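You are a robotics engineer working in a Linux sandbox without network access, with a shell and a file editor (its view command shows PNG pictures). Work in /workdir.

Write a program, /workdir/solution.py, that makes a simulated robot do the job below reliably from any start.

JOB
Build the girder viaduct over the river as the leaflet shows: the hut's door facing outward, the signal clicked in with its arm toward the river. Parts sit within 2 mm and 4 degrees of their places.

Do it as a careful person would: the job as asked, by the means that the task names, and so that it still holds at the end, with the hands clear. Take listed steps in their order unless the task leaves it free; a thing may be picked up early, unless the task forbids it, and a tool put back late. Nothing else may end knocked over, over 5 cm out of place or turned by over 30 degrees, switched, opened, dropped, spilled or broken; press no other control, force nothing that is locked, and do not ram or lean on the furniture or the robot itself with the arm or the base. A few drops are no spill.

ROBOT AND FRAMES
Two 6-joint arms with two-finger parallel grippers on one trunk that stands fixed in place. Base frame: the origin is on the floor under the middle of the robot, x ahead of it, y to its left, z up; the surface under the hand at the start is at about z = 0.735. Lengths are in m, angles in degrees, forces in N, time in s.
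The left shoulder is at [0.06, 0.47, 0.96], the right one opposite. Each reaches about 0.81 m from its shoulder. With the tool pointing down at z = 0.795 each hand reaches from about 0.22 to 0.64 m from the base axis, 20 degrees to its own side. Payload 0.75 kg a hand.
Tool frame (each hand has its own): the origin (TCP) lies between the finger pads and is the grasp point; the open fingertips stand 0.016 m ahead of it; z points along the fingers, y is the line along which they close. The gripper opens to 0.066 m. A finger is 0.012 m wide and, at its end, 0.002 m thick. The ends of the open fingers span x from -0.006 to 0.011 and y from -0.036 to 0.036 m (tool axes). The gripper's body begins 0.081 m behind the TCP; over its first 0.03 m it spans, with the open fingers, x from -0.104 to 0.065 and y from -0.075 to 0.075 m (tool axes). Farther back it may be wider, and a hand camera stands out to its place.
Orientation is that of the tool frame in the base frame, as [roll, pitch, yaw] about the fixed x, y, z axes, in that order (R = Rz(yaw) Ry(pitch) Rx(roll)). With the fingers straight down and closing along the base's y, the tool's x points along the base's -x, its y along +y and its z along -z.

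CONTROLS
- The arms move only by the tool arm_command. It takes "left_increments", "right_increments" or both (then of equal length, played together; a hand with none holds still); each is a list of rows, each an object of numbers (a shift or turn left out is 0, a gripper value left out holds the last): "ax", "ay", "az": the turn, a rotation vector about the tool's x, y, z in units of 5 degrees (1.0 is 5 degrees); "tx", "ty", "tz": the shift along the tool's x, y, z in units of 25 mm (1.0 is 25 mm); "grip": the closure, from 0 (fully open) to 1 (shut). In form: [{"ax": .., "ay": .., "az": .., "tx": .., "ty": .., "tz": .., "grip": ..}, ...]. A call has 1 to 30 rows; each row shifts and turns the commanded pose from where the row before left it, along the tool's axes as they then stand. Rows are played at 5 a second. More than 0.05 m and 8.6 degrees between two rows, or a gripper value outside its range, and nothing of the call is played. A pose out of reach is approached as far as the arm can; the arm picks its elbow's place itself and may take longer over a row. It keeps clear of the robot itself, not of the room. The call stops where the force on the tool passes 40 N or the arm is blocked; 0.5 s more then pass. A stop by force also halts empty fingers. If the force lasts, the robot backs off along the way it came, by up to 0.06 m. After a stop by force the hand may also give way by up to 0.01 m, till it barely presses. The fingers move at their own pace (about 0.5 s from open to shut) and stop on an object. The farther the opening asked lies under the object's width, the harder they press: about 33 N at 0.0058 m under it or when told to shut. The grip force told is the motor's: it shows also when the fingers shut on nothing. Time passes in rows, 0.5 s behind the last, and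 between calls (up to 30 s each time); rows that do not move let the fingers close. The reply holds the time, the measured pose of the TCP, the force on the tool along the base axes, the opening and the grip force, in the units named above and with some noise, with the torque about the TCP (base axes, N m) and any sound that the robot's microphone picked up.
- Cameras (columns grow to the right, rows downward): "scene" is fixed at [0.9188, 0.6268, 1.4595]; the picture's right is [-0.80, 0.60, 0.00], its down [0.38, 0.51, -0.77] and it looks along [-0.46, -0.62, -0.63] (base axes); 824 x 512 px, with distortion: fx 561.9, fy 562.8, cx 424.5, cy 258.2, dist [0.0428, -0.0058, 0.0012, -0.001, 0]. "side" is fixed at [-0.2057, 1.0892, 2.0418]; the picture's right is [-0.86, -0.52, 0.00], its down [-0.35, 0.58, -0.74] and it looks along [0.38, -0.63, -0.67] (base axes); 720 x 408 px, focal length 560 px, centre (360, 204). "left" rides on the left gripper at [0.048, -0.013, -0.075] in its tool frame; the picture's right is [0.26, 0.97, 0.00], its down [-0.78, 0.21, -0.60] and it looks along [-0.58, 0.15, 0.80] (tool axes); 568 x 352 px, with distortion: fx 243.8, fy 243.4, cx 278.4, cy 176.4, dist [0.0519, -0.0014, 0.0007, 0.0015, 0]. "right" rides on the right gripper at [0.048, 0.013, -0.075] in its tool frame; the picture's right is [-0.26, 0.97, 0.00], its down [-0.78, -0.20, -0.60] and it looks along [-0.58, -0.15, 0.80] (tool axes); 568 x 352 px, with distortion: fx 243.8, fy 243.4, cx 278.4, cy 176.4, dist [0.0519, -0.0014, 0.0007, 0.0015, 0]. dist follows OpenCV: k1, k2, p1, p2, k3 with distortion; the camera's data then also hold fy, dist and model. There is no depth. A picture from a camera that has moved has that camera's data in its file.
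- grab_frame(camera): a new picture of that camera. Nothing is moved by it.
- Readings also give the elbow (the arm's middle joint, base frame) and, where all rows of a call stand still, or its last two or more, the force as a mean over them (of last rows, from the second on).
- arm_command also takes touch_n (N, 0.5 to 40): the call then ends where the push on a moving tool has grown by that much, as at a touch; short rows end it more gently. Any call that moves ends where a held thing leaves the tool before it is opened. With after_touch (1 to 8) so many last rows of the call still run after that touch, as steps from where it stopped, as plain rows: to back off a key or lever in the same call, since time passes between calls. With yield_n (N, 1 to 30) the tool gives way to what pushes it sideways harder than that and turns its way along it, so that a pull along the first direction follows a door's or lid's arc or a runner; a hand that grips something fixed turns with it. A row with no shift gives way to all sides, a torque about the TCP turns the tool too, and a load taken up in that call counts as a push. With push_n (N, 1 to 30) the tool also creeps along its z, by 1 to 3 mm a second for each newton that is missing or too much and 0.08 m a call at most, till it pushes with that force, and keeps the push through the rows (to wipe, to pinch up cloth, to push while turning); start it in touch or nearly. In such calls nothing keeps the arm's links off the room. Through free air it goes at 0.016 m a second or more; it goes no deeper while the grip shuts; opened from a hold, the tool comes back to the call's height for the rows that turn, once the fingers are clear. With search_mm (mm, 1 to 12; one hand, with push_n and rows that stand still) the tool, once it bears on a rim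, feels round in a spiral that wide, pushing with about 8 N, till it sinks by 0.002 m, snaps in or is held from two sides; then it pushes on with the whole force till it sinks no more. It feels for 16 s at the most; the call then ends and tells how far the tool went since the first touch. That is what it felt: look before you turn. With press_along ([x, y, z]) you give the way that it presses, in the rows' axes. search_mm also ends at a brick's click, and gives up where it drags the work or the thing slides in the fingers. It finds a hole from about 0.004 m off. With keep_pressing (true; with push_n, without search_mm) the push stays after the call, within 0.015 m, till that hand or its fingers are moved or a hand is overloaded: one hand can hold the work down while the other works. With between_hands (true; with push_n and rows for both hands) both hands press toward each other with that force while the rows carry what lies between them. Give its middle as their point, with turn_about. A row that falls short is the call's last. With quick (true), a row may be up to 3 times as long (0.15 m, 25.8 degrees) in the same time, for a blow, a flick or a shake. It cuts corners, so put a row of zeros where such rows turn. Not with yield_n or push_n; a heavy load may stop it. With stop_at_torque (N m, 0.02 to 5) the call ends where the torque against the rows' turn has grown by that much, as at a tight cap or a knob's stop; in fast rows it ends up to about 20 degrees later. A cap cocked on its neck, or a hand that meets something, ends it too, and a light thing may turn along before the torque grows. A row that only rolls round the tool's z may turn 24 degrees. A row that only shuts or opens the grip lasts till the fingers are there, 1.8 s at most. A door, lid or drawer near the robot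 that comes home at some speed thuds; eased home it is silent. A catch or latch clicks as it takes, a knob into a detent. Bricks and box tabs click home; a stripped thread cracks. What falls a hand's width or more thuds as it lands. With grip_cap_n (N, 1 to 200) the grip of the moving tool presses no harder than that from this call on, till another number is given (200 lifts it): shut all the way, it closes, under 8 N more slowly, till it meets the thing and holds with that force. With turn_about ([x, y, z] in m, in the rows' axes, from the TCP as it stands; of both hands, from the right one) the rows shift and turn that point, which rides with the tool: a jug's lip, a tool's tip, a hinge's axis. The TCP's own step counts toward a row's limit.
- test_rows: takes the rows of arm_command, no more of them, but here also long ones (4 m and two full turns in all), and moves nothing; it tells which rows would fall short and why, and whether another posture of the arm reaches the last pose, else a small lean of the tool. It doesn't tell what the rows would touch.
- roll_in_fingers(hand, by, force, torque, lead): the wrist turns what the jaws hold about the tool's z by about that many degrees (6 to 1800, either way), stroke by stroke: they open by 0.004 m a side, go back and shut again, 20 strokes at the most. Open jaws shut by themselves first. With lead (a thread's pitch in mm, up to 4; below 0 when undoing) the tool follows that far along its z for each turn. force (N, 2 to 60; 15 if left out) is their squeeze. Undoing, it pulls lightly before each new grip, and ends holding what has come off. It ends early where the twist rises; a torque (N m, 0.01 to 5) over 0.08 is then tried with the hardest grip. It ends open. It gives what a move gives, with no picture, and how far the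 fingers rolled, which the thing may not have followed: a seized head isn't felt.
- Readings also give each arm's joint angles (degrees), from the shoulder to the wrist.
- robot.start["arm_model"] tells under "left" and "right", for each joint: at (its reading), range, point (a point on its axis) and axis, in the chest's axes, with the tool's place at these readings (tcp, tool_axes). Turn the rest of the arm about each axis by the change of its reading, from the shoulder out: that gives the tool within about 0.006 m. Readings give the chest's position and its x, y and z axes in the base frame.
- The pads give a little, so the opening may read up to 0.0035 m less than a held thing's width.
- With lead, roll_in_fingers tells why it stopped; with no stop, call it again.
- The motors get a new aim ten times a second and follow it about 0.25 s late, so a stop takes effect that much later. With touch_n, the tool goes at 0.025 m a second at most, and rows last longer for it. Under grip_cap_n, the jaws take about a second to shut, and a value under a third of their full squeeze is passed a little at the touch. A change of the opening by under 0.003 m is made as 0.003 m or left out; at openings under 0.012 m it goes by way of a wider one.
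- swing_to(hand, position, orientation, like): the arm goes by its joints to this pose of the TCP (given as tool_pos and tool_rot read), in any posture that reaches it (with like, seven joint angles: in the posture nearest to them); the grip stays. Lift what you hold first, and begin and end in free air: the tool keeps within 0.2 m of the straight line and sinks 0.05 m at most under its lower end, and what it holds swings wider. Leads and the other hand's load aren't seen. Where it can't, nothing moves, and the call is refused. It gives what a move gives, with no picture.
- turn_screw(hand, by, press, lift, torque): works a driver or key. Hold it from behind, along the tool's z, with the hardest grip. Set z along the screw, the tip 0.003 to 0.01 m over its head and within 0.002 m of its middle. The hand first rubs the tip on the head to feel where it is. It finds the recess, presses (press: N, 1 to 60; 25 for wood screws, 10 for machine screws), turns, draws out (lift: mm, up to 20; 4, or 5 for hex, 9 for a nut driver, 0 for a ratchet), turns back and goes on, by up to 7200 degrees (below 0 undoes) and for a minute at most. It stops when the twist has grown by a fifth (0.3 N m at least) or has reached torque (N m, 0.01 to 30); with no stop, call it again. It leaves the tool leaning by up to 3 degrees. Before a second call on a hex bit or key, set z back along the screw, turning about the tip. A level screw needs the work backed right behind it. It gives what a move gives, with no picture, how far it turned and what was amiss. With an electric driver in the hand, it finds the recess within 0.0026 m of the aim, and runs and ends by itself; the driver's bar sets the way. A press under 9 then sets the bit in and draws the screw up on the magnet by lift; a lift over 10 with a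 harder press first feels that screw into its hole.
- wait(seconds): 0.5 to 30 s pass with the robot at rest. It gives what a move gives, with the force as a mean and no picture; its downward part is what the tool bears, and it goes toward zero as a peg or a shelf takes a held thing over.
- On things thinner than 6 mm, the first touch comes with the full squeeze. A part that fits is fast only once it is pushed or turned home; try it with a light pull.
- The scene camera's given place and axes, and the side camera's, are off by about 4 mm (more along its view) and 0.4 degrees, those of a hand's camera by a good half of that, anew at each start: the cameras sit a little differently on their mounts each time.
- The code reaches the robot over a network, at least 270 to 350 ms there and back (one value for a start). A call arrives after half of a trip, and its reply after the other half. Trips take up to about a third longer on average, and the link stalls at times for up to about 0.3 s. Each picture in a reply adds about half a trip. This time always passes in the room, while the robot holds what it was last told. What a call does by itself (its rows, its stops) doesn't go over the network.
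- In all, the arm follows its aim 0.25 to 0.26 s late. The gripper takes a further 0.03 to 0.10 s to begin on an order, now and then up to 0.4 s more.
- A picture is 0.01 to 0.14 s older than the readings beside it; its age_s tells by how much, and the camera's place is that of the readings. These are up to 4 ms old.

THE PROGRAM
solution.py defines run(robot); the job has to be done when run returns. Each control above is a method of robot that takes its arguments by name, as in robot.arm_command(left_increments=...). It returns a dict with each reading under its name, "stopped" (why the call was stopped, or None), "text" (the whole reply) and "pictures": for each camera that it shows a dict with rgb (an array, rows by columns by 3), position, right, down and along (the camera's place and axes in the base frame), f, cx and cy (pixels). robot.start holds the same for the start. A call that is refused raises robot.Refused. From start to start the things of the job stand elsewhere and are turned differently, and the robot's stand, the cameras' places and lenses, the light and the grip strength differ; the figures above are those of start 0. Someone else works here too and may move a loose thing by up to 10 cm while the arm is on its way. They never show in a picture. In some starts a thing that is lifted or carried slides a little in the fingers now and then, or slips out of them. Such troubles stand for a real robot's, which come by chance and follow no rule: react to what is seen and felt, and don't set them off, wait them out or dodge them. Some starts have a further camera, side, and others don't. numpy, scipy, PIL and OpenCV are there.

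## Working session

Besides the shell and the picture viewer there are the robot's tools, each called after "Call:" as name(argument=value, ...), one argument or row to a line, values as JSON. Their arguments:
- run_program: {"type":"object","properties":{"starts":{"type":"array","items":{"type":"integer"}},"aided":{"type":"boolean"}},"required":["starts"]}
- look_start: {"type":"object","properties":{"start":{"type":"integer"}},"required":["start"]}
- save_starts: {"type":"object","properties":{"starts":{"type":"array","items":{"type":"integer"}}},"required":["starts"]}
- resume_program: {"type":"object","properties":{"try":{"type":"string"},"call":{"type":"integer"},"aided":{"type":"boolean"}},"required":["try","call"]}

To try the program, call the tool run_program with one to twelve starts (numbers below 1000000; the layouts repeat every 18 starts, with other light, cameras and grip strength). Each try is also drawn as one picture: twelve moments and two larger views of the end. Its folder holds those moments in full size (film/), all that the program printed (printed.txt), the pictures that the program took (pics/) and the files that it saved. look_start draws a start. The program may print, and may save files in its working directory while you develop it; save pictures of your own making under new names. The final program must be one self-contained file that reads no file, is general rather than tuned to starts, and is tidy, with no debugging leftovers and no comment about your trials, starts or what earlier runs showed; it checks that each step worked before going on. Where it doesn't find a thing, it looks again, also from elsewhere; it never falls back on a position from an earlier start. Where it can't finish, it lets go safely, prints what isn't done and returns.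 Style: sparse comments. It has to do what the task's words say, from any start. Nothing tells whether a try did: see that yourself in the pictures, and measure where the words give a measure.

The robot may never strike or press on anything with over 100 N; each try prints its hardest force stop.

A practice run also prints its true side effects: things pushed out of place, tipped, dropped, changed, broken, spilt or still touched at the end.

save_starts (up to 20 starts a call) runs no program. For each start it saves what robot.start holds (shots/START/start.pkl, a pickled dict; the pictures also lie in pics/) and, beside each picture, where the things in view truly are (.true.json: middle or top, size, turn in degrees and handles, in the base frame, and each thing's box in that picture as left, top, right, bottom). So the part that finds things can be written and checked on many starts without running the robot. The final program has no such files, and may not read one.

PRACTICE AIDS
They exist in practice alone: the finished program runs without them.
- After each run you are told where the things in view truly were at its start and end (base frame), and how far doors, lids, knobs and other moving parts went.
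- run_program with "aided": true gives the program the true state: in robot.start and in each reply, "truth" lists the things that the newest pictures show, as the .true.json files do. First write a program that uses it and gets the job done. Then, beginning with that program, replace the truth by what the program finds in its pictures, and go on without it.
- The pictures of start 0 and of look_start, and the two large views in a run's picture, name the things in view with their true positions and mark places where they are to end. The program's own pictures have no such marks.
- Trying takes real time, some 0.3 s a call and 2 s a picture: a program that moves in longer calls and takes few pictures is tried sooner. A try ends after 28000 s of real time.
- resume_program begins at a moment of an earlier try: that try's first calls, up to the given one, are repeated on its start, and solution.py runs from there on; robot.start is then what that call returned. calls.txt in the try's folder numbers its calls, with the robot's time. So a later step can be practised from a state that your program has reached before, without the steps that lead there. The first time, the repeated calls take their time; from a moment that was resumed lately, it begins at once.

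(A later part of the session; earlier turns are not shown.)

```bash
cd /workdir; cat src/g_world.py src/e_view.py
```

```text
# ---------------------------------------------------------------- the world, as a Kalman filter

SLACK = np.array([0.03, 0.03, 0.04, 0.06, 0.06, 0.1]) * DEG
SEEN, SURE = 0.42, 0.55  # shares of its edges that a thing must show to be followed, and to be relied on
ENOUGH = 9  # edge points needed to tell either way


class Body(Rigid):
    def __init__(self, kind, local=None, arm=None, model=None):
        super().__init__(local, arm)
        self.kind, self.model = kind, model or MODELS[kind]
        self.step = None  # of the leaflet, once it is built in
        self.last = None  # where it was when it went missing
        self.unwanted = False  # to be laid aside
        self.failures, self.excused, self.misses = [], 0, 0
        self.support = None  # in the last picture, if that could tell


class World:
    """Estimates the arms' errors, the cameras' places and the things' poses together."""

    def __init__(self, start):
        self.rng = np.random.default_rng(0)
        self.P = np.zeros((0, 0))
        self.rigids = []
        self.arms = {hand: Arm(hand, start) for hand in HANDS}
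        self.cameras, self.jaws = {}, {}
        for hand, arm in self.arms.items():
            arm.slot = self.extend(np.diag(np.r_[np.array([1, 1, 1, 3, 3, 4.5]) * DEG, SLACK] ** 2))
            self.add(arm.base, spread((8, 8, 3), (0.4, 0.4, 0.1)))
            self.cameras[hand] = self.add(arm.camera, self.mounting(arm.camera, 2, 0.25))
            self.jaws[hand] = [self.add(Body("finger", T, arm, FINGERS[s]), spread(0.25, 0.5))
                               for s in SIDES for T in [frame(None, (0, s * arm.width / 2, 0))]]
        for name in set(start["pictures"]) - set(HANDS):
            camera = Rigid(given_pose(start["pictures"][name]))
            self.cameras[name] = self.add(camera, self.mounting(camera, 4, 0.45))
        self.river, self.board = (self.add(Body(kind), np.zeros((6, 6))) for kind in ("river scene", "board"))
        self.parts = [self.add(Body(kind), np.zeros((6, 6))) for kind, count in KIT.items() for _ in range(count)]

    @staticmethod
    def mounting(camera, mm, deg):
        turn = twice(camera.local[:3, :3])
        return turn @ spread((mm, mm, 2 * mm), deg) @ turn.T

    def extend(self, cov):
        n = len(self.P)
        self.P = np.pad(self.P, (0, len(cov)))
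        self.P[n:, n:] = cov
        return slice(n, len(self.P))

    def add(self, rigid, cov):
        rigid.slot = self.extend(cov)
        self.rigids.append(rigid)
        return rigid

    def bodies(self):
        return [b for b in [self.river, self.board] + self.parts if b.local is not None]

    def still_life(self, without=()):
        posed = [(b.model, b.pose) for b in self.bodies() if not b.arm and b not in without]
        return posed + ([] if self.board.local is None else [(MODELS["leaflet"], self.board.pose)])

    def moving(self, camera):
        posed = [(b.model, b.pose) for b in self.parts if b.arm]
        return posed + [solid for hand, arm in self.arms.items() for solid in arm.solids(hand == camera)]

    def tool_motion(self, arm):
        A = np.zeros((6, len(self.P)))
        A[:, arm.slot] = np.tile(arm.jacobian(), 2)
        A[:, arm.base.slot] = carry(arm.pose()[:3, 3] - arm.base.local[:3, 3])
        return A

    def motion(self, rigid):
        """The nudge of this pose for each change of the state."""
        A, turn = np.zeros((6, len(self.P))), np.eye(6)
        if rigid.arm:
            tool = rigid.arm.pose()
            A, turn = carry(rigid.pose[:3, 3] - tool[:3, 3]) @ self.tool_motion(rigid.arm), twice(tool[:3, :3])
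        A[:, rigid.slot] = turn
        return A

    def relative(self, rigid, other):
        return self.motion(rigid) - carry(rigid.pose[:3, 3] - other.pose[:3, 3]) @ self.motion(other)

    def doubt(self, body, other=None):
        """How far this body's ends may be from where they are thought to be, against the river or another thing."""
        A = self.relative(body, other or self.river)
        variance = np.diag(A @ self.P @ A.T)
        return np.sqrt(variance[:3].sum() + variance[3:].sum() * min(body.model.radius, 60) ** 2 / 2)

    def shift(self, dx):
        for arm in self.arms.values():
            arm.bias, arm.slack = np.array([arm.bias, arm.slack]) + dx[arm.slot].reshape(2, 6)
        for rigid in self.rigids:
            if rigid.local is not None:
                rigid.local = nudged(rigid.local, dx[rigid.slot])

    def redefine(self, rigid, A, cov):
        """Makes this pose's error A times the state's, plus fresh noise."""
        F = np.eye(len(self.P))
        F[rigid.slot] = A
        self.P = F @ self.P @ F.T
        self.P[rigid.slot, rigid.slot] += cov

    def put(self, body, pose, cov, beside=None):
        body.local, body.arm = pose, None
        A = carry(pose[:3, 3] - beside.pose[:3, 3]) @ self.motion(beside) if beside else 0
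        self.redefine(body, A, cov)

    def loosen(self, body, mm, deg):
        """Allows for a slide and a turn of about this much; a held part turns most easily about the pinch."""
        if body.arm:
            C = carry(body.local[:3, 3] - PINCH)
            self.P[body.slot, body.slot] += C @ spread((mm, mm / 4, mm), (deg / 4, deg, deg / 4)) @ C.T
        else:
            self.P[body.slot, body.slot] += spread((mm, mm, mm / 2), (deg / 2, deg / 2, deg))

    def lose(self, body):
        body.last, body.step, body.misses, body.unwanted = body.pose[:3, 3], None, 0, False
        if body.arm:
            body.arm.held = None
        body.local = body.arm = None

    def attach(self, body, arm, grasp):
        """Notes that the fingers have centred and squared this part."""
        local = inv(arm.pose()) @ body.pose
        if body.arm:
            body.arm.held = None
        pinch = apply(local @ grasp, PINCH[None])[0]
        turn = np.cross(local[:3, :3] @ grasp[:3, 1], (0, 1, 0))
        C = carry(local[:3, 3] - pinch)
        body.local, body.arm = nudged(local, C @ np.r_[0, -pinch[1], 0, turn]), arm
        arm.held, arm.gripped = body, arm.width
        self.redefine(body, 0, C @ spread((1, 0.5, 1), (1.5, 2, 1)) @ C.T)

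    def jolt(self):
        """Allows for the board having been pushed a little, with all that is on it."""
        G = np.zeros((len(self.P), 6))
        for body in self.bodies():
            if not body.arm:
                G[body.slot] = carry(body.pose[:3, 3] - self.river.pose[:3, 3])
        self.P += G @ spread((1.5, 1.5, 0), (0, 0, 0.2)) @ G.T

    def read(self, reply):
        """Takes in the motors' readings; what is loose in a joint changes as that joint moves."""
        for arm in self.arms.values():
            before = arm.joints
            arm.read(reply)
            kept = np.exp(-np.abs(arm.joints - before) / (25 * DEG))
            k = np.arange(arm.slot.start + 6, arm.slot.stop)
            self.P[k] *= kept[:, None]
            self.P[:, k] *= kept
            self.P[k, k] += SLACK ** 2 * (1 - kept ** 2)
            arm.slack = arm.slack * kept

    def sight(self, view, camera, bodies):
        eye = self.cameras[camera]
        view.pose = eye.pose
        stage = Stage(view, self.still_life() + self.moving(camera))
        seen = [(b, Edges(stage, b.model, b.pose)) for b in bodies]
        return [(b, edges, self.relative(b, eye)) for b, edges in seen if len(edges) > 2]

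    def fit(self, sightings, total, widths):
        """The change of state that fits these edges, when the state has already been changed by total."""
        dx, H = np.zeros(len(self.P)), 0
        for width in widths:
            H, g = np.zeros_like(self.P), np.zeros(len(self.P))
            for _, edges, A in sightings:
                weight, target = edges.information(edges.jacobian @ (A @ dx), width)
                own = edges.jacobian.T @ (edges.jacobian * weight[:, None])
                blunt = np.linalg.inv(np.eye(6) + own @ spread(0.04, 0.03))
                H += A.T @ (blunt @ own @ A)
                g += A.T @ (blunt @ (edges.jacobian.T @ (weight * target)))
            dx = np.linalg.solve(np.eye(len(H)) + self.P @ H, self.P @ g - total)
        return dx, H

    def track(self, view, camera, bodies, least=SEEN):
        """Fits these bodies to a picture; tells the share of their edges found, or None if too few are in view."""
        sightings = self.sight(view, camera, bodies)
        if sum(edges.contrast.sum() for _, edges, _ in sightings) < ENOUGH:
            return None
        body, edges, A = max(sightings, key=lambda s: len(s[1]))
        cov = A @ self.P @ A.T + spread(0.01, 0.01)
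        wander = np.sqrt(np.mean(np.concatenate([((e.jacobian @ (B @ self.P @ B.T)) * e.jacobian).sum(1)
                                                 for _, e, B in sightings])))
        starts = [np.zeros(6)]
        if wander > 1.1:
            starts = sweep([s[1] for s in sightings], body.pose[:3, 3], cov, self.rng)[0][:3]
        results = []
        for d in starts:
            total = self.P @ A.T @ np.linalg.solve(cov, d)
            self.shift(total)
            for reach, widths in ((4, (1.8, 1.4, 1.1)), (2.5, (1, 0.8, 0.7)))[int(wander < 0.5):]:
                seen = [(b, e.measure(reach), B) for b, e, B in self.sight(view, camera, bodies)]
                dx, H = self.fit(seen, total, widths)
                self.shift(dx)
                total = total + dx
            shares = np.array([(e.support(e.jacobian @ (B @ dx)), e.contrast.sum()) for _, e, B in seen]).reshape(-1, 2)
            share = shares[:, 0] @ shares[:, 1] / (shares[:, 1].sum() + 1e-9)
            strain = (A @ total) @ np.linalg.solve(cov, A @ total)
            results.append((share - 0.002 * strain, share, total, H, seen, shares))
            self.shift(-total)
        _, share, total, H, seen, shares = max(results, key=lambda r: r[0])
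        for (b, _, _), (own, mass) in zip(seen, shares):
            b.support = own if mass >= ENOUGH else None
        if share >= least:
            self.shift(total)
            self.P = np.linalg.solve(np.eye(len(H)) + self.P @ H, self.P)
            self.P = (self.P + self.P.T) / 2
        view.pose = self.cameras[camera].pose
        return share

    def observe(self, view, camera, focus=None):
        """Takes in a picture: first the things that are well known, then the others one by one."""
        bodies = self.bodies()
        for b in bodies:
            b.support = None
            if b is not self.river:
                self.loosen(b, 0.02, 0.02)
        firm = [b for b in bodies if not b.arm and self.doubt(b) < 1]
        share = self.track(view, camera, firm)
        for b in bodies:
            if b not in firm:
                self.track(view, camera, [b])
        for b in self.parts:
            if b.local is None or b.support is None or camera not in HANDS:
                continue
            if b.support < (0.62 if b is focus else 0.4):
                self.rethink(view, camera, b, b.local, 0.05 if b is focus else 0.15)
            if b is focus and b.arm:
                for turn in np.outer((15, 30, 45, 60, 80), SIDES).ravel():
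                    if b.support < SURE:
                        R = rot(1, turn * DEG)
                        self.rethink(view, camera, b, frame(R, PINCH - R @ PINCH) @ b.local, 0.1)
            b.misses = b.misses + 1 if b.support < 0.33 else 0
        return share

    def rethink(self, view, camera, body, guess, gain):
        """Moves this body to a pose near the guess if that fits the picture better by this much; tells whether it did."""
        before = self.P.copy(), body.local, body.support
        least = max((body.support or 0) + gain, SURE)
        body.local = guess
        self.loosen(body, 5, 12 if body.arm else 6)
        if (self.track(view, camera, [body], least) or 0) >= least:
            LOG("   rethought", body.kind, before[2], body.support, degs(offset(before[1], body.local)))  #dev
            return True
        self.P, body.local, body.support = before
        return False


# ---------------------------------------------------------------- pictures and edges

BINS = 8
CHANNELS = np.array([[0.3, 0.5, 0.2], [0.9, -0.9, 0.0], [-0.3, -0.3, 0.6]], np.float32)


def given_pose(picture):
    return frame(squared(np.c_[picture["right"], picture["down"], picture["along"]]),
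                 np.array(picture["position"]) * 1000)


class View:
    """An undistorted picture with the pose of its camera."""

    def __init__(self, picture, pose=None):
        rgb = np.asarray(picture["rgb"])
        self.pose = given_pose(picture) if pose is None else pose
        self.f = picture["f"]
        self.centre = np.array([picture["cx"], picture["cy"]]) - 0.5
        self.size = np.array(rgb.shape[1::-1])
        given = np.array([[self.f, 0, self.centre[0]], [0, picture.get("fy", self.f), self.centre[1]], [0, 0, 1]])
        ideal = given.copy()
        ideal[1, 1] = self.f
        u, v = cv2.initUndistortRectifyMap(given, np.array(picture.get("dist", np.zeros(5)), float), None, ideal,
                                           tuple(map(int, self.size)), cv2.CV_32FC1)
        self.rgb = cv2.remap(rgb.astype(np.float32), u, v, cv2.INTER_CUBIC, borderMode=cv2.BORDER_REPLICATE)
        self.valid = (u > 3) & (u < self.size[0] - 4) & (v > 4) & (v < self.size[1] - 4)
        self.grain = np.median(np.linalg.norm((self.rgb[::4, 2::2] - self.rgb[::4, :-2:2]) @ CHANNELS.T, axis=2))
        self.distances, self.maps = None, {}

    def rays(self, pixels):
        return np.c_[(pixels - self.centre) / self.f, np.ones(len(pixels))]

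    def project(self, points):
        local = (points - self.pose[:3, 3]) @ self.pose[:3, :3]
        depth = local[..., 2]
        return local[..., :2] / np.maximum(depth, 1e-3)[..., None] * self.f + self.centre, depth

    def index(self, pixels):
        """Rows and columns of these pixels, kept within the picture."""
        return (np.clip(pixels[..., 1] + 0.5, 0, self.size[1] - 1).astype(int),
                np.clip(pixels[..., 0] + 0.5, 0, self.size[0] - 1).astype(int))

    def shows(self, pixels):
        return self.valid[self.index(pixels)]

    def colours(self, pixels):
        flat = pixels.reshape(len(pixels), -1, 2).astype(np.float32)
        return cv2.remap(self.rgb, flat, None, cv2.INTER_LINEAR,
                         borderMode=cv2.BORDER_REPLICATE).reshape(pixels.shape[:-1] + (3,))

    def edge_map(self, width):
        """For each direction, how near each pixel is to an edge, less what clutter gives by chance."""
        if self.distances is None:
            smooth = cv2.GaussianBlur(self.rgb, (0, 0), 0.7) @ CHANNELS.T
            gain = 110 / (cv2.GaussianBlur(smooth[..., 0], (0, 0), 2) + 25)[..., None]
            gx, gy = (cv2.Sobel(smooth, cv2.CV_32F, *d) * gain for d in ((1, 0), (0, 1)))
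            angle = 0.5 * np.arctan2(2 * (gx * gy).sum(2), (gx * gx - gy * gy).sum(2))
            size = np.sqrt((gx * gx + gy * gy).sum(2))
            edge = cv2.Canny((size * np.cos(angle)).astype(np.int16), (size * np.sin(angle)).astype(np.int16),
                             20, 42, L2gradient=True) > 0
            edge &= self.valid
            turn = angle / np.pi * BINS
            self.distances = np.array([8 * cv2.distanceTransform(
                (~(edge & (np.abs((turn - k + BINS / 2) % BINS - BINS / 2) < 0.95))).astype(np.uint8), cv2.DIST_L2, 3)
                for k in range(BINS)]).clip(0, 255).astype(np.uint8)
        if width not in self.maps:
            near = np.float32(100 * np.exp(-0.5 * (np.arange(256) / 8 / width) ** 2))[self.distances]
            span = int(6 * width + 9)
            self.maps[width] = np.array([np.rint(m - 0.7 * cv2.blur(m, (span, span))) for m in near], np.int8) * self.valid
        return self.maps[width]


class Edges:
    """The points on a posed model's edges that a view should show."""

    def __init__(self, stage, model, T, gap=3.5):
        view = self.view = stage.view
        X = apply(T, model.points)
        pixel, depth = view.project(X)
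        tangent = view.project(X + 0.05 * model.along @ T[:3, :3].T)[0] - pixel
        scale = np.linalg.norm(tangent, axis=1) / 0.05 + 1e-6
        stride = np.ceil(gap / (scale * model.step)).astype(int)
        k = np.nonzero((depth > 20) & view.shows(pixel) & (model.rank % stride == stride // 2)
                       & (model.to_end * scale > 1.2))[0]
        normal = unit(tangent[k] @ [[0, 1], [-1, 0]])
        taps = pixel[k] + np.array([0, -0.9, 0.9, -2.4, 2.4])[:, None, None] * normal
        hit, solid, side = stage.cast(taps.reshape(-1, 2))
        hit, tones = hit.reshape(5, -1), stage.tones(solid, side).reshape(5, -1, 3)
        known = solid.reshape(5, -1) >= 0
        clear = (hit[0] > depth[k] - 0.4) & (hit[1:].min(0) > depth[k] * 0.955 - 2)
        clean = (np.abs(tones[1] - tones[3]).max(1) < 0.03) & (np.abs(tones[2] - tones[4]).max(1) < 0.03)
        face = np.where(solid >= 0, solid * 6 + side, -1).reshape(5, -1)
        crease = (face[1] != face[2])
        ok = clear & crease
        k = self.index = k[ok]
        self.points, self.pixel, self.normal, self.depth = X[k], pixel[k], normal[ok], depth[k]
        self.line = model.line[k]
        self.step = (tones[2] - tones[1])[ok]
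        self.known = (known[1] & known[2])[ok]
        self.clean = clean[ok]
        self.contrast = np.where(self.known, np.clip(np.linalg.norm(self.step * (1, 2, 2), axis=1) / 0.3, 0.3, 1), 0.7)
        self.bin = np.round(np.arctan2(self.normal[:, 1], self.normal[:, 0]) / np.pi * BINS).astype(int) % BINS
        slope = np.c_[self.normal, -(self.normal * (self.pixel - view.centre)).sum(1) / view.f]
        pull = slope * (view.f / self.depth)[:, None] @ view.pose[:3, :3].T
        self.jacobian = np.c_[pull, np.cross(self.points - T[:3, 3], pull)]

    def __len__(self):
        return len(self.index)

    def measure(self, reach):
        """Finds up to three likely edges across each point: their offsets in pixels, and their credit."""
        self.found, self.credit = np.zeros((2, len(self), 3))
        if not len(self):
            return self
        s = np.arange(-reach - 2, reach + 2.1, 0.5)
        across = self.pixel[:, None] + s[:, None] * self.normal[:, None]
        tangent = self.normal[:, None] @ [[0, 1], [-1, 0]]
        profile = sum(self.view.colours(across + a * tangent) for a in (-1.2, 0, 1.2)) / 3
        slope = (profile[:, 3:-1] + 0.7 * profile[:, 4:] - profile[:, 1:-3] - 0.7 * profile[:, :-4]) @ CHANNELS.T
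        size = np.linalg.norm(slope, axis=2)
        before, at, after = size[:, 1:-3], size[:, 2:-2], size[:, 3:-1]
        where = s[4:-4] + 0.25 * (before - after) / np.minimum(before + after - 2 * at, -1e-6)
        tone = tone_of(profile)
        step = tone[:, 7:-1] - tone[:, 1:-7]
        strength = (at / np.hypot(0.05 * (profile[:, 4:-4].mean(2) + 25), 2.2 * self.view.grain)) ** 3
        wanted = 0.8 * self.step[:, None]
        slack = np.array([0.25, 0.06, 0.07]) + 0.45 * np.abs(wanted) + 0.1 * np.abs(step[..., :1])
        agree = np.where(self.known[:, None], np.exp(-0.3 * (((step - wanted) / slack) ** 2).sum(2)), 0.6)
        credit = (at >= before) * (at > after) * strength / (1 + strength) * (0.08 + 0.92 * agree)
        credit *= self.view.shows(across[:, 4:-4])
        best = np.argsort(-credit, 1)[:, :3]
        self.credit = np.take_along_axis(credit, best, 1)
        self.found = np.take_along_axis(where, best, 1) * (self.credit > 0)
        return self

    def match(self, shift, width):
        """Weight and mean offset of the found edges, given how far each point is thought to have moved."""
        odds = self.credit * np.exp(-0.5 * ((self.found - shift[:, None]) / width) ** 2)
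        total = odds.sum(1)
        return total / (total + 0.15), (odds * self.found).sum(1) / (total + 1e-12)

    def precision(self, weight, width):
        """Weights for a least-squares fit; the points of one edge share their errors."""
        count = np.bincount(self.line, weight, 1)[self.line]
        shared = 0.12 ** 2 + (0.08 * self.view.f / self.depth) ** 2 + np.where(self.clean, 0, 0.3 ** 2)
        return weight / (0.3 * width ** 2 + 0.05 + 0.5 * count * shared)

    def information(self, shift, width):
        weight, target = self.match(shift, width)
        return self.precision(weight, width), target

    def support(self, shift=None, width=0.8):
        """The share of the expected edges that is there."""
        weight = self.match(np.zeros(len(self)) if shift is None else shift, width)[0]
        return weight @ self.contrast / (self.contrast.sum() + 2)


def sweep(groups, origin, cov, rng, count=700):
    """Random search for the nudge about origin that best lays edge points on the pictures' edges."""
    root = np.linalg.cholesky(cov + 1e-12 * np.eye(6))
    sets, wander = [], []
    for e in groups:
        if len(e):
            k = rng.permutation(len(e))[:max(8, int(330 * len(e) / sum(map(len, groups))))]
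            arm = e.points[k] - origin
            moved = e.points[k] + 0.01 * (root.T[:, None, :3] + np.cross(root.T[:, None, 3:], arm))
            slope = ((e.view.project(moved)[0] - e.pixel[k]) / 0.01).reshape(6, -1).astype(np.float32)
            sets.append((e, k, slope))
            wander.append(slope)
    wander = np.concatenate(wander, 1)
    metric = 2 * wander @ wander.T / wander.shape[1]
    mass = sum(e.contrast[k].sum() for e, k, _ in sets)
    tries = rng.standard_normal((3 * count, 6)) * 1.2
    tries[0] = 0
    widths = [w for w in (6, 6, 3, 3) if np.trace(metric) > 1.5 * w * w] + [1.5, 1.5, 1.5]
    for n, width in enumerate(widths):
        score = -0.002 * (tries ** 2).sum(1)
        for e, k, slope in sets:
            rows, cols = e.view.index(e.pixel[k].astype(np.float32) + (tries.astype(np.float32) @ slope).reshape(len(tries), -1, 2))
            score += e.view.edge_map(width)[e.bin[k], rows, cols] @ e.contrast[k] / (100 * mass)
        order = np.argsort(-score)[:250]
        peaks = [order[0]]
        for i in order:
            d = tries[peaks] - tries[i]
            if len(peaks) < 14 and np.einsum("ni,ij,nj->n", d, metric, d).min() > (0.9 * width) ** 2:
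                peaks.append(i)
        if n == len(widths) - 1:
            return tries[peaks] @ root.T, score[peaks]
        jitter = np.linalg.cholesky(np.linalg.inv(1.5 * np.eye(6) + metric / (0.55 * width) ** 2))
        parents = np.array(peaks)[(rng.random(count) ** 2 * len(peaks)).astype(int)]
        tries = np.r_[tries[peaks], tries[parents] + rng.standard_normal((count, 6)) @ jitter.T * rng.uniform(0.3, 1.2, (count, 1))]
```

```bash
cd /workdir; cat src/k_plan.py src/m_main.py
```

```text
# ---------------------------------------------------------------- planning

RUN_UP = 36.0
GAPS = (7.0, 4.0)  # between an open finger and the part
PASS = 9.0  # the cost of a change of hands
GRASPS = {}


def backed(T, distance):
    return shifted(T, -distance * T[..., :3, 2])


def leaned(T, pivots, angle):
    """These tool poses, tipped sideways about these points."""
    R = expm(unit(np.cross(UP, T[:, :3, 1])) * angle)
    return frame(R, pivots - (R @ pivots[..., None])[..., 0]) @ T


def gripper_solids(hand, width):
    return np.concatenate([FINGERS[s].solids + (0, s * width / 2, 0) for s in SIDES] + [PALMS[hand].solids])


def overlap(kind, G, opening):
    """How deep a gripper in these poses on a part reaches into it."""
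    bulk = MODELS[kind].solids[np.ptp(MODELS[kind].solids, axis=1).min(1) > 1.4]
    tips = np.concatenate([FINGER_STUDS[s][0][::2] + (0, s * opening / 2, 0) for s in SIDES])
    marks = PART_STUDS[kind][::1 + len(PART_STUDS[kind]) // 130]
    return np.maximum(depth_in(bulk, apply(G, tips)).max(1), depth_in(gripper_solids("left", opening), apply(inv(G), marks)).max(1))


def grasps(kind):
    """Poses of the tool on a part that hold it and can be backed out of, with their widths and costs."""
    if kind not in GRASPS:
        centre, found = FILLING[kind].mean(0), []
        for axis, width, points in HOLDS[kind]:
            angle, k = np.array(list(itertools.product(range(0, 360, 10), range(len(points))))).T
            R = np.roll(np.eye(3), axis - 1, 0) @ rot(1, angle * DEG)
            R, pinch = np.r_[R, R @ rot(2, np.pi)], np.array(points, float)[np.tile(k, 2)]
            G = frame(R, pinch - R @ PINCH)
            for back, opening, depth in ((0, width, 1.3), (12, width + 8, -1), (24, width + 8, -1)):
                free = overlap(kind, backed(G, back), opening) < depth
                G, pinch = G[free], pinch[free]
            lever = np.linalg.norm((pinch - centre) * (1, 1, 0.3), axis=1)
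            found.append((G, np.full(len(G), width), (lever / 22) ** 2 + (width > 50)))
        GRASPS[kind] = [np.concatenate(column) for column in zip(*found)]
    return GRASPS[kind]


def strain(arm, T):
    """The cost of taking these tool poses, by how near the joints come to their limits."""
    q = arm.solve(T)
    room = leeway(q) / DEG
    return np.where(room > 0, 3 * np.maximum(1 - room / 18, 0) ** 2 + 2 * np.maximum(5 - room, 0) + (q[..., 3] / 1.5) ** 2, np.inf)


def access(arm, T, widths, terrain):
    """The cost of reaching into these tool poses and of lifting from them, and the gap that the open fingers can have."""
    cost = np.max([strain(arm, U) for U in (T, backed(T, RUN_UP), shifted(T, RUN_UP * UP))], 0)
    gap = np.full(len(T), GAPS[0])
    for width in np.unique(widths):
        k = np.nonzero(np.isfinite(cost) & (widths == width))[0]

        def free(k, spare, extra):
            points, levels = probe(arm.hand, width + 2 * spare)
            ok = np.ones(len(k), bool)
            for back, more in ((0, 0), (0.4 * RUN_UP, 0), (RUN_UP, 1)):
                ok[ok] = terrain.room(backed(T[k[ok]], back), points, levels + np.where(levels, extra, 0) + more) > 0
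            return ok

        tight = k[~free(k, GAPS[0], 0)]
        gap[tight] = GAPS[1]
        cost[tight] += np.where(free(tight, GAPS[1], 0), 4, np.inf)
        k = np.setdiff1d(k, tight)
        for extra, price in ((1, 2), (2, 0.7)):
            ok = free(k, GAPS[0], extra)
            cost[k[~ok]] += price
            k = k[ok]
    return cost, gap


class Reach:
    """For each grasp the best way in which an arm can bring it to a part at this pose, leaning sideways if it has to."""

    def __init__(self, arm, kind, pose, poses, widths, terrain, picking):
        straight = pose @ poses
        self.cost, self.gaps = access(arm, straight, widths, terrain)
        pivots = apply(straight, PINCH[None])[:, 0] if picking else np.tile(pose[:3, 3], (len(poses), 1))
        self.tools = straight.copy()
        leans = (6, 12, 19, 26) if picking else (4, 8, 12, 16) if "girder" in kind else (3, 6)
        for lean in np.outer(leans, SIDES).ravel():
            price = abs(lean) * (0.4 if picking or "girder" in kind else 1)
            k = np.nonzero(self.cost > price + 2)[0]
            if not len(k):
                break
            T = leaned(straight[k], pivots[k], lean * DEG)
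            cost, gaps = access(arm, T, widths[k], terrain)
            for i in np.nonzero(cost + price < self.cost[k])[0]:
                fingers = inv(pose) @ np.array([backed(T[i], back) for back in (0, 12)])
                if not picking or overlap(kind, fingers, min(widths[k[i]] + 2 * gaps[i], OPEN)).max() < -2:
                    self.cost[k[i]], self.gaps[k[i]], self.tools[k[i]] = cost[i] + price, gaps[i], T[i]


class Plan:
    """The cheapest way to take a part from where it is to one of some goals, passing it from hand to hand as often as needed."""

    def __init__(self, rig, body, goals, terrain, passes=3):
        self.rig, self.body, self.terrain, self.air = rig, body, terrain, None
        self.poses, self.widths, self.costs = grasps(body.kind)
        if body.arm:
            self.poses, self.widths = np.r_[self.poses, [inv(body.local)]], np.r_[self.widths, body.arm.gripped]
            self.costs = np.r_[self.costs, 0]
        self.picks, self.ends, layer = {}, {}, {}
        for arm in rig.arms.values():
            if body.arm:
                cost = np.r_[np.full(len(self.costs) - 1, np.inf), 0 if arm is body.arm else np.inf]
            else:
                self.picks[arm] = Reach(arm, body.kind, body.pose, self.poses, self.widths, terrain, True)
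                cost = self.picks[arm].cost + 0.3 * self.costs + self.grudge(arm, "take")
            layer[arm] = cost, [[(arm, k, None)] for k in range(len(cost))]
        self.cost, self.legs = np.inf, []
        for count in range(passes + 1):
            for arm, (so_far, legs) in layer.items():
                k = np.nonzero(so_far < self.cost)[0]
                for goal in goals if len(k) else ():
                    end = Reach(arm, body.kind, goal, self.poses[k], self.widths[k], terrain, False)
                    total = so_far[k] + end.cost + (self.costs + 40 * (self.widths < 6) + self.grudge(arm, "set"))[k]
                    i = total.argmin()
                    if total[i] < self.cost:
                        self.cost, self.legs, self.gap = total[i], legs[k[i]], end.gaps[i]
                        self.goal, self.end = goal, end.tools[i] @ inv(self.poses[k[i]])
            if self.cost < PASS * (count + 1) + 3 or count == passes:
                break
            layer = {rig.other(arm): self.passed(arm, *state) for arm, state in layer.items()}

    def grudge(self, arm, deed):
        """A cost for grasps like those with which this deed has failed before."""
        failed = [G for a, d, G in self.body.failures if a is arm and d == deed]
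        return sum((7 * (np.abs((self.poses - G)[:, :3] * (1, 1, 1, 0.03)).max((1, 2)) < 0.25) for G in failed), 0 * self.costs)

    def meetings(self):
        """Poses of the part between the two shoulders, over the mat, at which it could change hands."""
        front = self.rig.world.board.pose[0, 3] - 150
        places = [(x, y, MAT + z) for x, y, z in ((front, 0, 100), (front, -90, 120), (front, 90, 120), (front - 20, 0, 170))]
        R = Rotation.random(1200, random_state=1).as_matrix()
        air = frame(R, np.tile(places, (300, 1)) - R @ self.body.model.middle)
        return air[self.terrain.room(air, PART_STUDS[self.body.kind], np.array(4)) > 0]

    def aloft(self, arm, k):
        """For each meeting and each of these grasps, the cost of holding the part there."""
        cost = np.zeros((len(self.air), len(k)), np.float32)
        bulk = PALMS[arm.hand].solids.reshape(-1, 3)
        for n in np.array_split(np.arange(len(self.air)), 1 + len(k) // 40):
            T = self.air[n, None] @ self.poses[k]
            own = np.maximum(strain(arm, T), strain(arm, backed(T, RUN_UP))) + 0.01 * (self.air[n, None, 2, 3] - MAT)
            ok = np.isfinite(own)
            own[ok] += np.where(self.terrain.room(backed(T[ok], 15), bulk, np.array(4)) > 0, 0, np.inf)
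            cost[n] = own
        return cost

    def passed(self, giver, so_far, legs):
        """The cost of each grasp of the other hand after one more pass, and the legs that lead to it."""
        taker = self.rig.other(giver)
        best, ways = np.full(len(so_far), np.inf), [None] * len(so_far)
        sources = []
        for k in np.argsort(so_far)[:min(600, np.isfinite(so_far).sum())]:
            apart = np.abs((self.poses[sources] - self.poses[k])[:, :3] * (1, 1, 1, 0.03)).max((1, 2), initial=0)
            if len(sources) < 70 and (apart > 0.25).all():
                sources.append(k)
        if not sources:
            return best, ways
        takes = np.arange(len(grasps(self.body.kind)[0]))
        if self.air is None:
            self.air = self.meetings()
            self.holding = {arm: self.aloft(arm, np.arange(len(self.poses))) for arm in (giver, taker)}
        fee = PASS + 0.3 * self.costs[takes] + self.grudge(taker, "pass")[takes]
        for k in sources:
            both = self.holding[taker][:, takes] + self.holding[giver][:, k, None]
            total = so_far[k] + fee + both.min(0, initial=np.inf)
            n = np.nonzero((total < best[takes]) & (self.poses[takes, :3, 2] @ self.poses[k, :3, 2] < 0.4))[0]
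            apart = self.apart(giver, k, n)
            total[n] += np.where(apart > 5, 0.3 * np.maximum(14 - apart, 0), np.inf)
            for i in n[total[n] < best[n]]:
                best[i], ways[i] = total[i], legs[k] + [(taker, i, self.air[both[:, i].argmin()])]
        return best, ways

    def apart(self, giver, k, takes):
        """The least distance between the grippers when a part goes from one of these grasps to the others."""
        least = np.full(len(takes), 99.0)
        for width in np.unique(self.widths[takes]):
            for giving, taking in ((0, 2 * GAPS[0]), (2 * GAPS[0], 0)):
                n = np.nonzero((self.widths[takes] == width) & (least > 5))[0]
                points = apply(inv(self.poses[k]) @ self.poses[takes[n]], probe(self.rig.other(giver).hand, width + taking)[0][::4])
                solids = gripper_solids(giver.hand, self.widths[k] + giving)
                near = ((points > solids.min((0, 1)) - 15) & (points < solids.max((0, 1)) + 15)).all(2)
                distance = np.full(near.shape, 99.0)
                distance[near] = -depth_in(solids, points[near])
                least[n] = np.minimum(least[n], distance.min(1))
        return least


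# ---------------------------------------------------------------- the job

PATIENCE = 7000  # seconds


class Builder(Fitter):
    """Finds the kit and builds it up, step by step."""

    def overhead(self):
        """The free space if anything might stand anywhere."""
        terrain = self.terrain()
        terrain.layers = np.maximum(terrain.layers, MAT + 125)
        return terrain

    def rise(self, arm, terrain):
        """Takes a hand up by the shortest way into the free space of this terrain."""
        shape, T = probe(arm.hand, arm.width), arm.pose()
        inward = unit((arm.base.local[:3, 3] - T[:3, 3]) * (1, 1, 0))
        moves = sorted((h * UP + d * inward for h in range(0, 300, 30) for d in (0, 50, 110)), key=np.linalg.norm)
        postures = np.clip(arm.solve(np.array([shifted(T, move) for move in moves])), LOWEST, HIGHEST)
        postures = postures[~self.blocked(arm, postures, terrain, shape, 1)]
        if not len(postures) or np.abs(postures[0] - arm.joints).max() > DEG:
            self.travel(arm, postures[0] if len(postures) else PARKED)

    def survey(self, points, count):
        """Pictures from above that show these points from several sides."""
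        rng, terrain = self.world.rng, self.overhead()
        options = []
        for arm in self.arms.values():
            self.rise(arm, terrain)
            spots = points[rng.permutation(len(points))[:min(24, 2 * count)]]
            q = np.concatenate([self.viewpoints(arm, spot, rng.uniform(250, 285) / np.sin(dip * DEG), [dip], terrain)
                                for spot in spots for dip in (55, 75)])
            q = q[rng.permutation(len(q))[:700]]
            sharp, lines = self.sightlines(arm, q, points)
            options += [(arm, *option) for option in zip(q, np.minimum(sharp / 0.75, 1) ** 2, lines)]
        if not options:
            return []
        sharp, lines = (np.array([option[k] for option in options], np.float32) for k in (2, 3))
        need, chosen = np.ones_like(sharp), []
        for _ in range(count):
            k = np.argmax((sharp * need).sum(1))
            chosen.append(options[k][:2])
            alike = np.exp(((lines * lines[k]).sum(2) - 1) / 0.15)
            need *= 1 - sharp[k] * (0.55 + 0.42 * alike)
        views = []
        for arm in self.arms.values():
            todo = [q for owner, q in chosen if owner is arm]
            if todo:
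                self.park(self.other(arm))
            while todo:
                k = np.argmin([np.abs(q - arm.joints).sum() for q in todo])
                self.travel(arm, todo.pop(k), terrain, grip=14)
                views.append(self.look(arm.hand))
        return views

    def missing(self):
        return [b for b in self.world.parts if b.local is None]

    def loose(self):
        return [b for b in self.world.parts if b.local is not None and b.step is None]

    def held(self):
        return next((b for b in self.world.parts if b.arm), None)

    def open_steps(self):
        return sorted(set(range(len(LEAFLET))) - {b.step for b in self.world.parts})

    def search(self, centre=None, radius=130):
        """Looks for the missing parts around a place, or all over the table."""
        world = self.world
        local = grid(np.arange(-490, 491, 28), np.arange(-230, 181, 28), 0).reshape(-1, 3)
        points = apply(world.river.pose, local[(local[:, 1] < 116) | (np.abs(local[:, 0]) > 210)])
        if centre is not None:
            distance = np.linalg.norm((points - centre)[:, :2], axis=1)
            points = points[distance < distance.min() + radius]
        views = self.survey(points, 14 if centre is None else 4)
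        if centre is None:
            for arm in self.arms.values():
                self.park(arm)
        views.append(self.look("scene"))
        low, high = points.min(0)[:2] - 20, points.max(0)[:2] + 20
        for sure, again in ((0.7, False), (0.62, False), (0.56, True)):
            if again and doubtful:
                views += self.survey(np.array([fit.pose[:3, 3] for fit in doubtful]), 1 + 2 * min(len(doubtful), 3))
            elif again:
                break
            for view in views:
                self.restate(view)
            doubtful = find_parts(world, views, self.terrain(), low, high, sure)
            LOG("search", centre, sure, "missing", [b.kind for b in self.missing()], [(f.kind, round(float(f.support), 2)) for f in doubtful])  #dev
            if not self.missing():
                break
        if centre is None:
            self.clutter = np.maximum(self.fixtures, strange_things(world, views))
            cv2.imwrite("clutter.png", np.uint8(np.clip((self.terrain().bare - 725) * 2.5, 0, 255))[::-1, ::-1])  #dev

    def get_bearings(self):
        world = self.world
        views = {camera: View(picture) for camera, picture in self.robot.start["pictures"].items()}
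        for hand in HANDS:
            world.track(views[hand], hand, world.jaws[hand])
        for turn in (0, 30, 55, None):
            if lock_on_river(world, views):
                break
            if turn is None:
                raise Trouble("the river scene is nowhere to be seen")
            for side, arm in zip(SIDES, self.arms.values()):
                self.rise(arm, self.overhead())
                self.travel(arm, PARKED + np.array([side * turn, 0, -20, 0, 15, 0]) * DEG, self.overhead())
            views = {camera: self.picture(camera) for camera in views}
        for camera, view in views.items():
            world.observe(view, camera)
        self.search()

    def take_stock(self):
        """Follows up on parts that seem to have moved, and brings the list of what is built up to date."""
        world = self.world
        for body in world.parts:
            if body.local is not None and (body.misses > 1 or body.step is not None and self.fault(body, body.step) > 1.1):
                LOG("suspect", body.kind, body.step, body.misses)  #dev
                self.examine(body)
                if body.step is not None and self.fault(body, body.step) > 1.1:
                    body.step = None
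        for body in self.missing():
            if body.local is None and body.last is not None:
                centre, body.last = body.last, None
                self.search(centre)
        for step, (kind, _) in enumerate(LEAFLET):
            borne = len(self.bearers(step)) == len(BEARERS.get(step, ()))
            for body in world.parts:
                if body.step == step and not borne:
                    body.step = None
            for body in self.loose():
                fast = kind != "signal" or self.snapped
                if body.kind == kind and borne and fast and step in self.open_steps() and self.fault(body, step) < 1:
                    body.step = step

    def covering(self, kind, pose, margin, others):
        """The highest of these parts that stands on or over a part in this pose, or within the margin of it."""
        points = apply(pose, PART_STUDS[kind])
        for other in sorted(others, key=lambda b: -b.pose[2, 3]):
            d = apply(other.pose, PART_STUDS[other.kind])[:, None] - points
            if ((np.linalg.norm(d[..., :2], axis=2) < margin) & (d[..., 2] > 0)).any():
                return other
        return None

    def clearings(self, body):
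        """Some poses in which this part could be left on the mat, away from the others."""
        world, terrain = self.world, self.terrain([body])
        spots = apply(world.river.pose, grid(np.arange(-340, 341, 20), np.arange(-180, 81, 20), 0).reshape(-1, 3))
        rests = [rest for rest, tipping in RESTS[body.kind] if tipping > 12 * DEG]
        poses = frame(rot(2, world.rng.uniform(0, 2 * np.pi, 2000)), spots[world.rng.integers(len(spots), size=2000)])
        poses = poses @ np.array(rests)[world.rng.integers(len(rests), size=2000) * (world.rng.random(2000) < 0.5)]
        points = apply(poses, PART_STUDS[body.kind])
        margin = (terrain.layers[(slice(None), *terrain.cells(points))].max(2) < MAT + 2).sum(0)
        margin[np.abs(terrain.bare[terrain.cells(points)] - MAT).max(1) > 2] = 0
        order = np.argsort(np.linalg.norm(poses[:, :3, 3] - body.pose[:3, 3], axis=1) - 200 * np.minimum(margin, 5))
        return poses[order[margin[order] > 2][:150:5]]

    def carry_on(self, plan, finish):
        """Does the next leg of a plan."""
        LOG("PLAN", self.open_steps()[:1], plan.body.kind, "aside" * plan.body.unwanted, DESC(plan))  #dev
        if not plan.legs:
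            raise Trouble("there is no way to move the " + plan.body.kind)
        if not plan.body.arm:
            self.pick(plan)
        elif len(plan.legs) > 1:
            self.hand_over(plan)
        else:
            finish(plan)

    def clear_away(self, body):
        body.unwanted = True
        self.carry_on(Plan(self, body, self.clearings(body), self.terrain([body]), 1), self.lay_down)

    def advance(self, step):
        """Does the next thing that this step of the leaflet needs."""
        kind, place = LEAFLET[step]
        goals, held = self.world.river.pose @ place @ TWINS[kind], self.held()
        if held and (held.unwanted or held.kind != kind or len(held.failures) > 2 + held.excused):
            held.excused = len(held.failures)
            return self.clear_away(held)
        bodies = [held] if held else [b for b in self.loose() if b.kind == kind]
        if not bodies:
            self.search()
            raise Trouble("no %s was in sight" % kind)
        squatter = self.covering(kind, goals[0], 11, [b for b in self.loose() if not b.arm])
        if squatter and (held or squatter.kind != kind):
            return self.clear_away(held or self.uppermost(squatter))
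        bodies.sort(key=lambda b: -(inv(self.world.river.pose) @ b.pose)[0, 3] * np.sign(place[0, 3]))
        plans = []
        for body in [squatter] if squatter else bodies:
            if all(plan.cost > PASS for plan in plans):
                plans.append(Plan(self, body, goals, self.terrain([body])))
        plan = min(plans, key=lambda p: p.cost)
        if not held and self.uppermost(plan.body) is not plan.body:
            return self.clear_away(self.uppermost(plan.body))
        if not plan.legs:
            return self.clear_away(held or self.hindrance(plan.body, goals))
        plan.body.unwanted = False
        self.carry_on(plan, lambda last: self.seat(last, step))
        DUMP("s%d" % (step + 1), self) if plan.body.step == step else None  #dev

    def uppermost(self, body):
        """This part, or the topmost of the loose ones that lie on it."""
        higher = [b for b in self.loose() if apply(b.pose, FILLING[b.kind])[:, 2].mean() > apply(body.pose, FILLING[body.kind])[:, 2].mean() + 2]
        top = self.covering(body.kind, body.pose, 3, higher)
        return self.uppermost(top) if top else body

    def hindrance(self, body, goals):
        """A neighbour without which this part could be brought to its goal, else the part itself."""
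        others = [b for b in self.loose() if b is not body]
        others.sort(key=lambda b: min(np.linalg.norm((b.pose - T)[:2, 3]) for T in (body.pose, goals[0])))
        return next((b for b in others[:3] if Plan(self, body, goals, self.terrain([body, b]), 2).legs), body)

    def inspect(self):
        """Looks the finished work over."""
        world = self.world
        for body in world.parts:
            world.loosen(body, 0.6, 0.8)
        self.survey(np.array([body.pose[:3, 3] for body in world.parts]), 4)
        LOG("INSPECT", [round(float(self.fault(b, b.step)), 1) for b in world.parts])  #dev
        self.take_stock()

    def build(self):
        setbacks = np.zeros(len(LEAFLET) + 1)
        while setbacks.max() < 12 and self.clock < PATIENCE:
            try:
                if not self.held():
                    self.take_stock()
                if not self.open_steps():
                    self.inspect()
                if not self.open_steps():
                    return
                setbacks[self.open_steps()[0]] += 0.2
                self.advance(self.open_steps()[0])
            except Trouble as trouble:
                print("Trying again:", trouble)
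                LOG("TROUBLE", trouble)  #dev
                setbacks[(self.open_steps() + [-1])[0]] += 1

    def knock_off(self):
        """Puts down what is still held and takes the hands away."""
        for _ in range(6):
            try:
                while self.held():
                    self.clear_away(self.held())
                for arm in self.arms.values():
                    self.park(arm)
                return
            except Trouble as trouble:
                print("While clearing up:", trouble)


def run(robot):
    builder = Builder(robot)
    try:
        builder.get_bearings()
        DUMP("s0", builder)  #dev
        builder.build()
    except Trouble as trouble:
        print("Stopped:", trouble)
    builder.knock_off()
    left = [LEAFLET[step][0] for step in builder.open_steps()]
    print("Not built in: " + ", ".join(left) if left else "The viaduct is built.")
```

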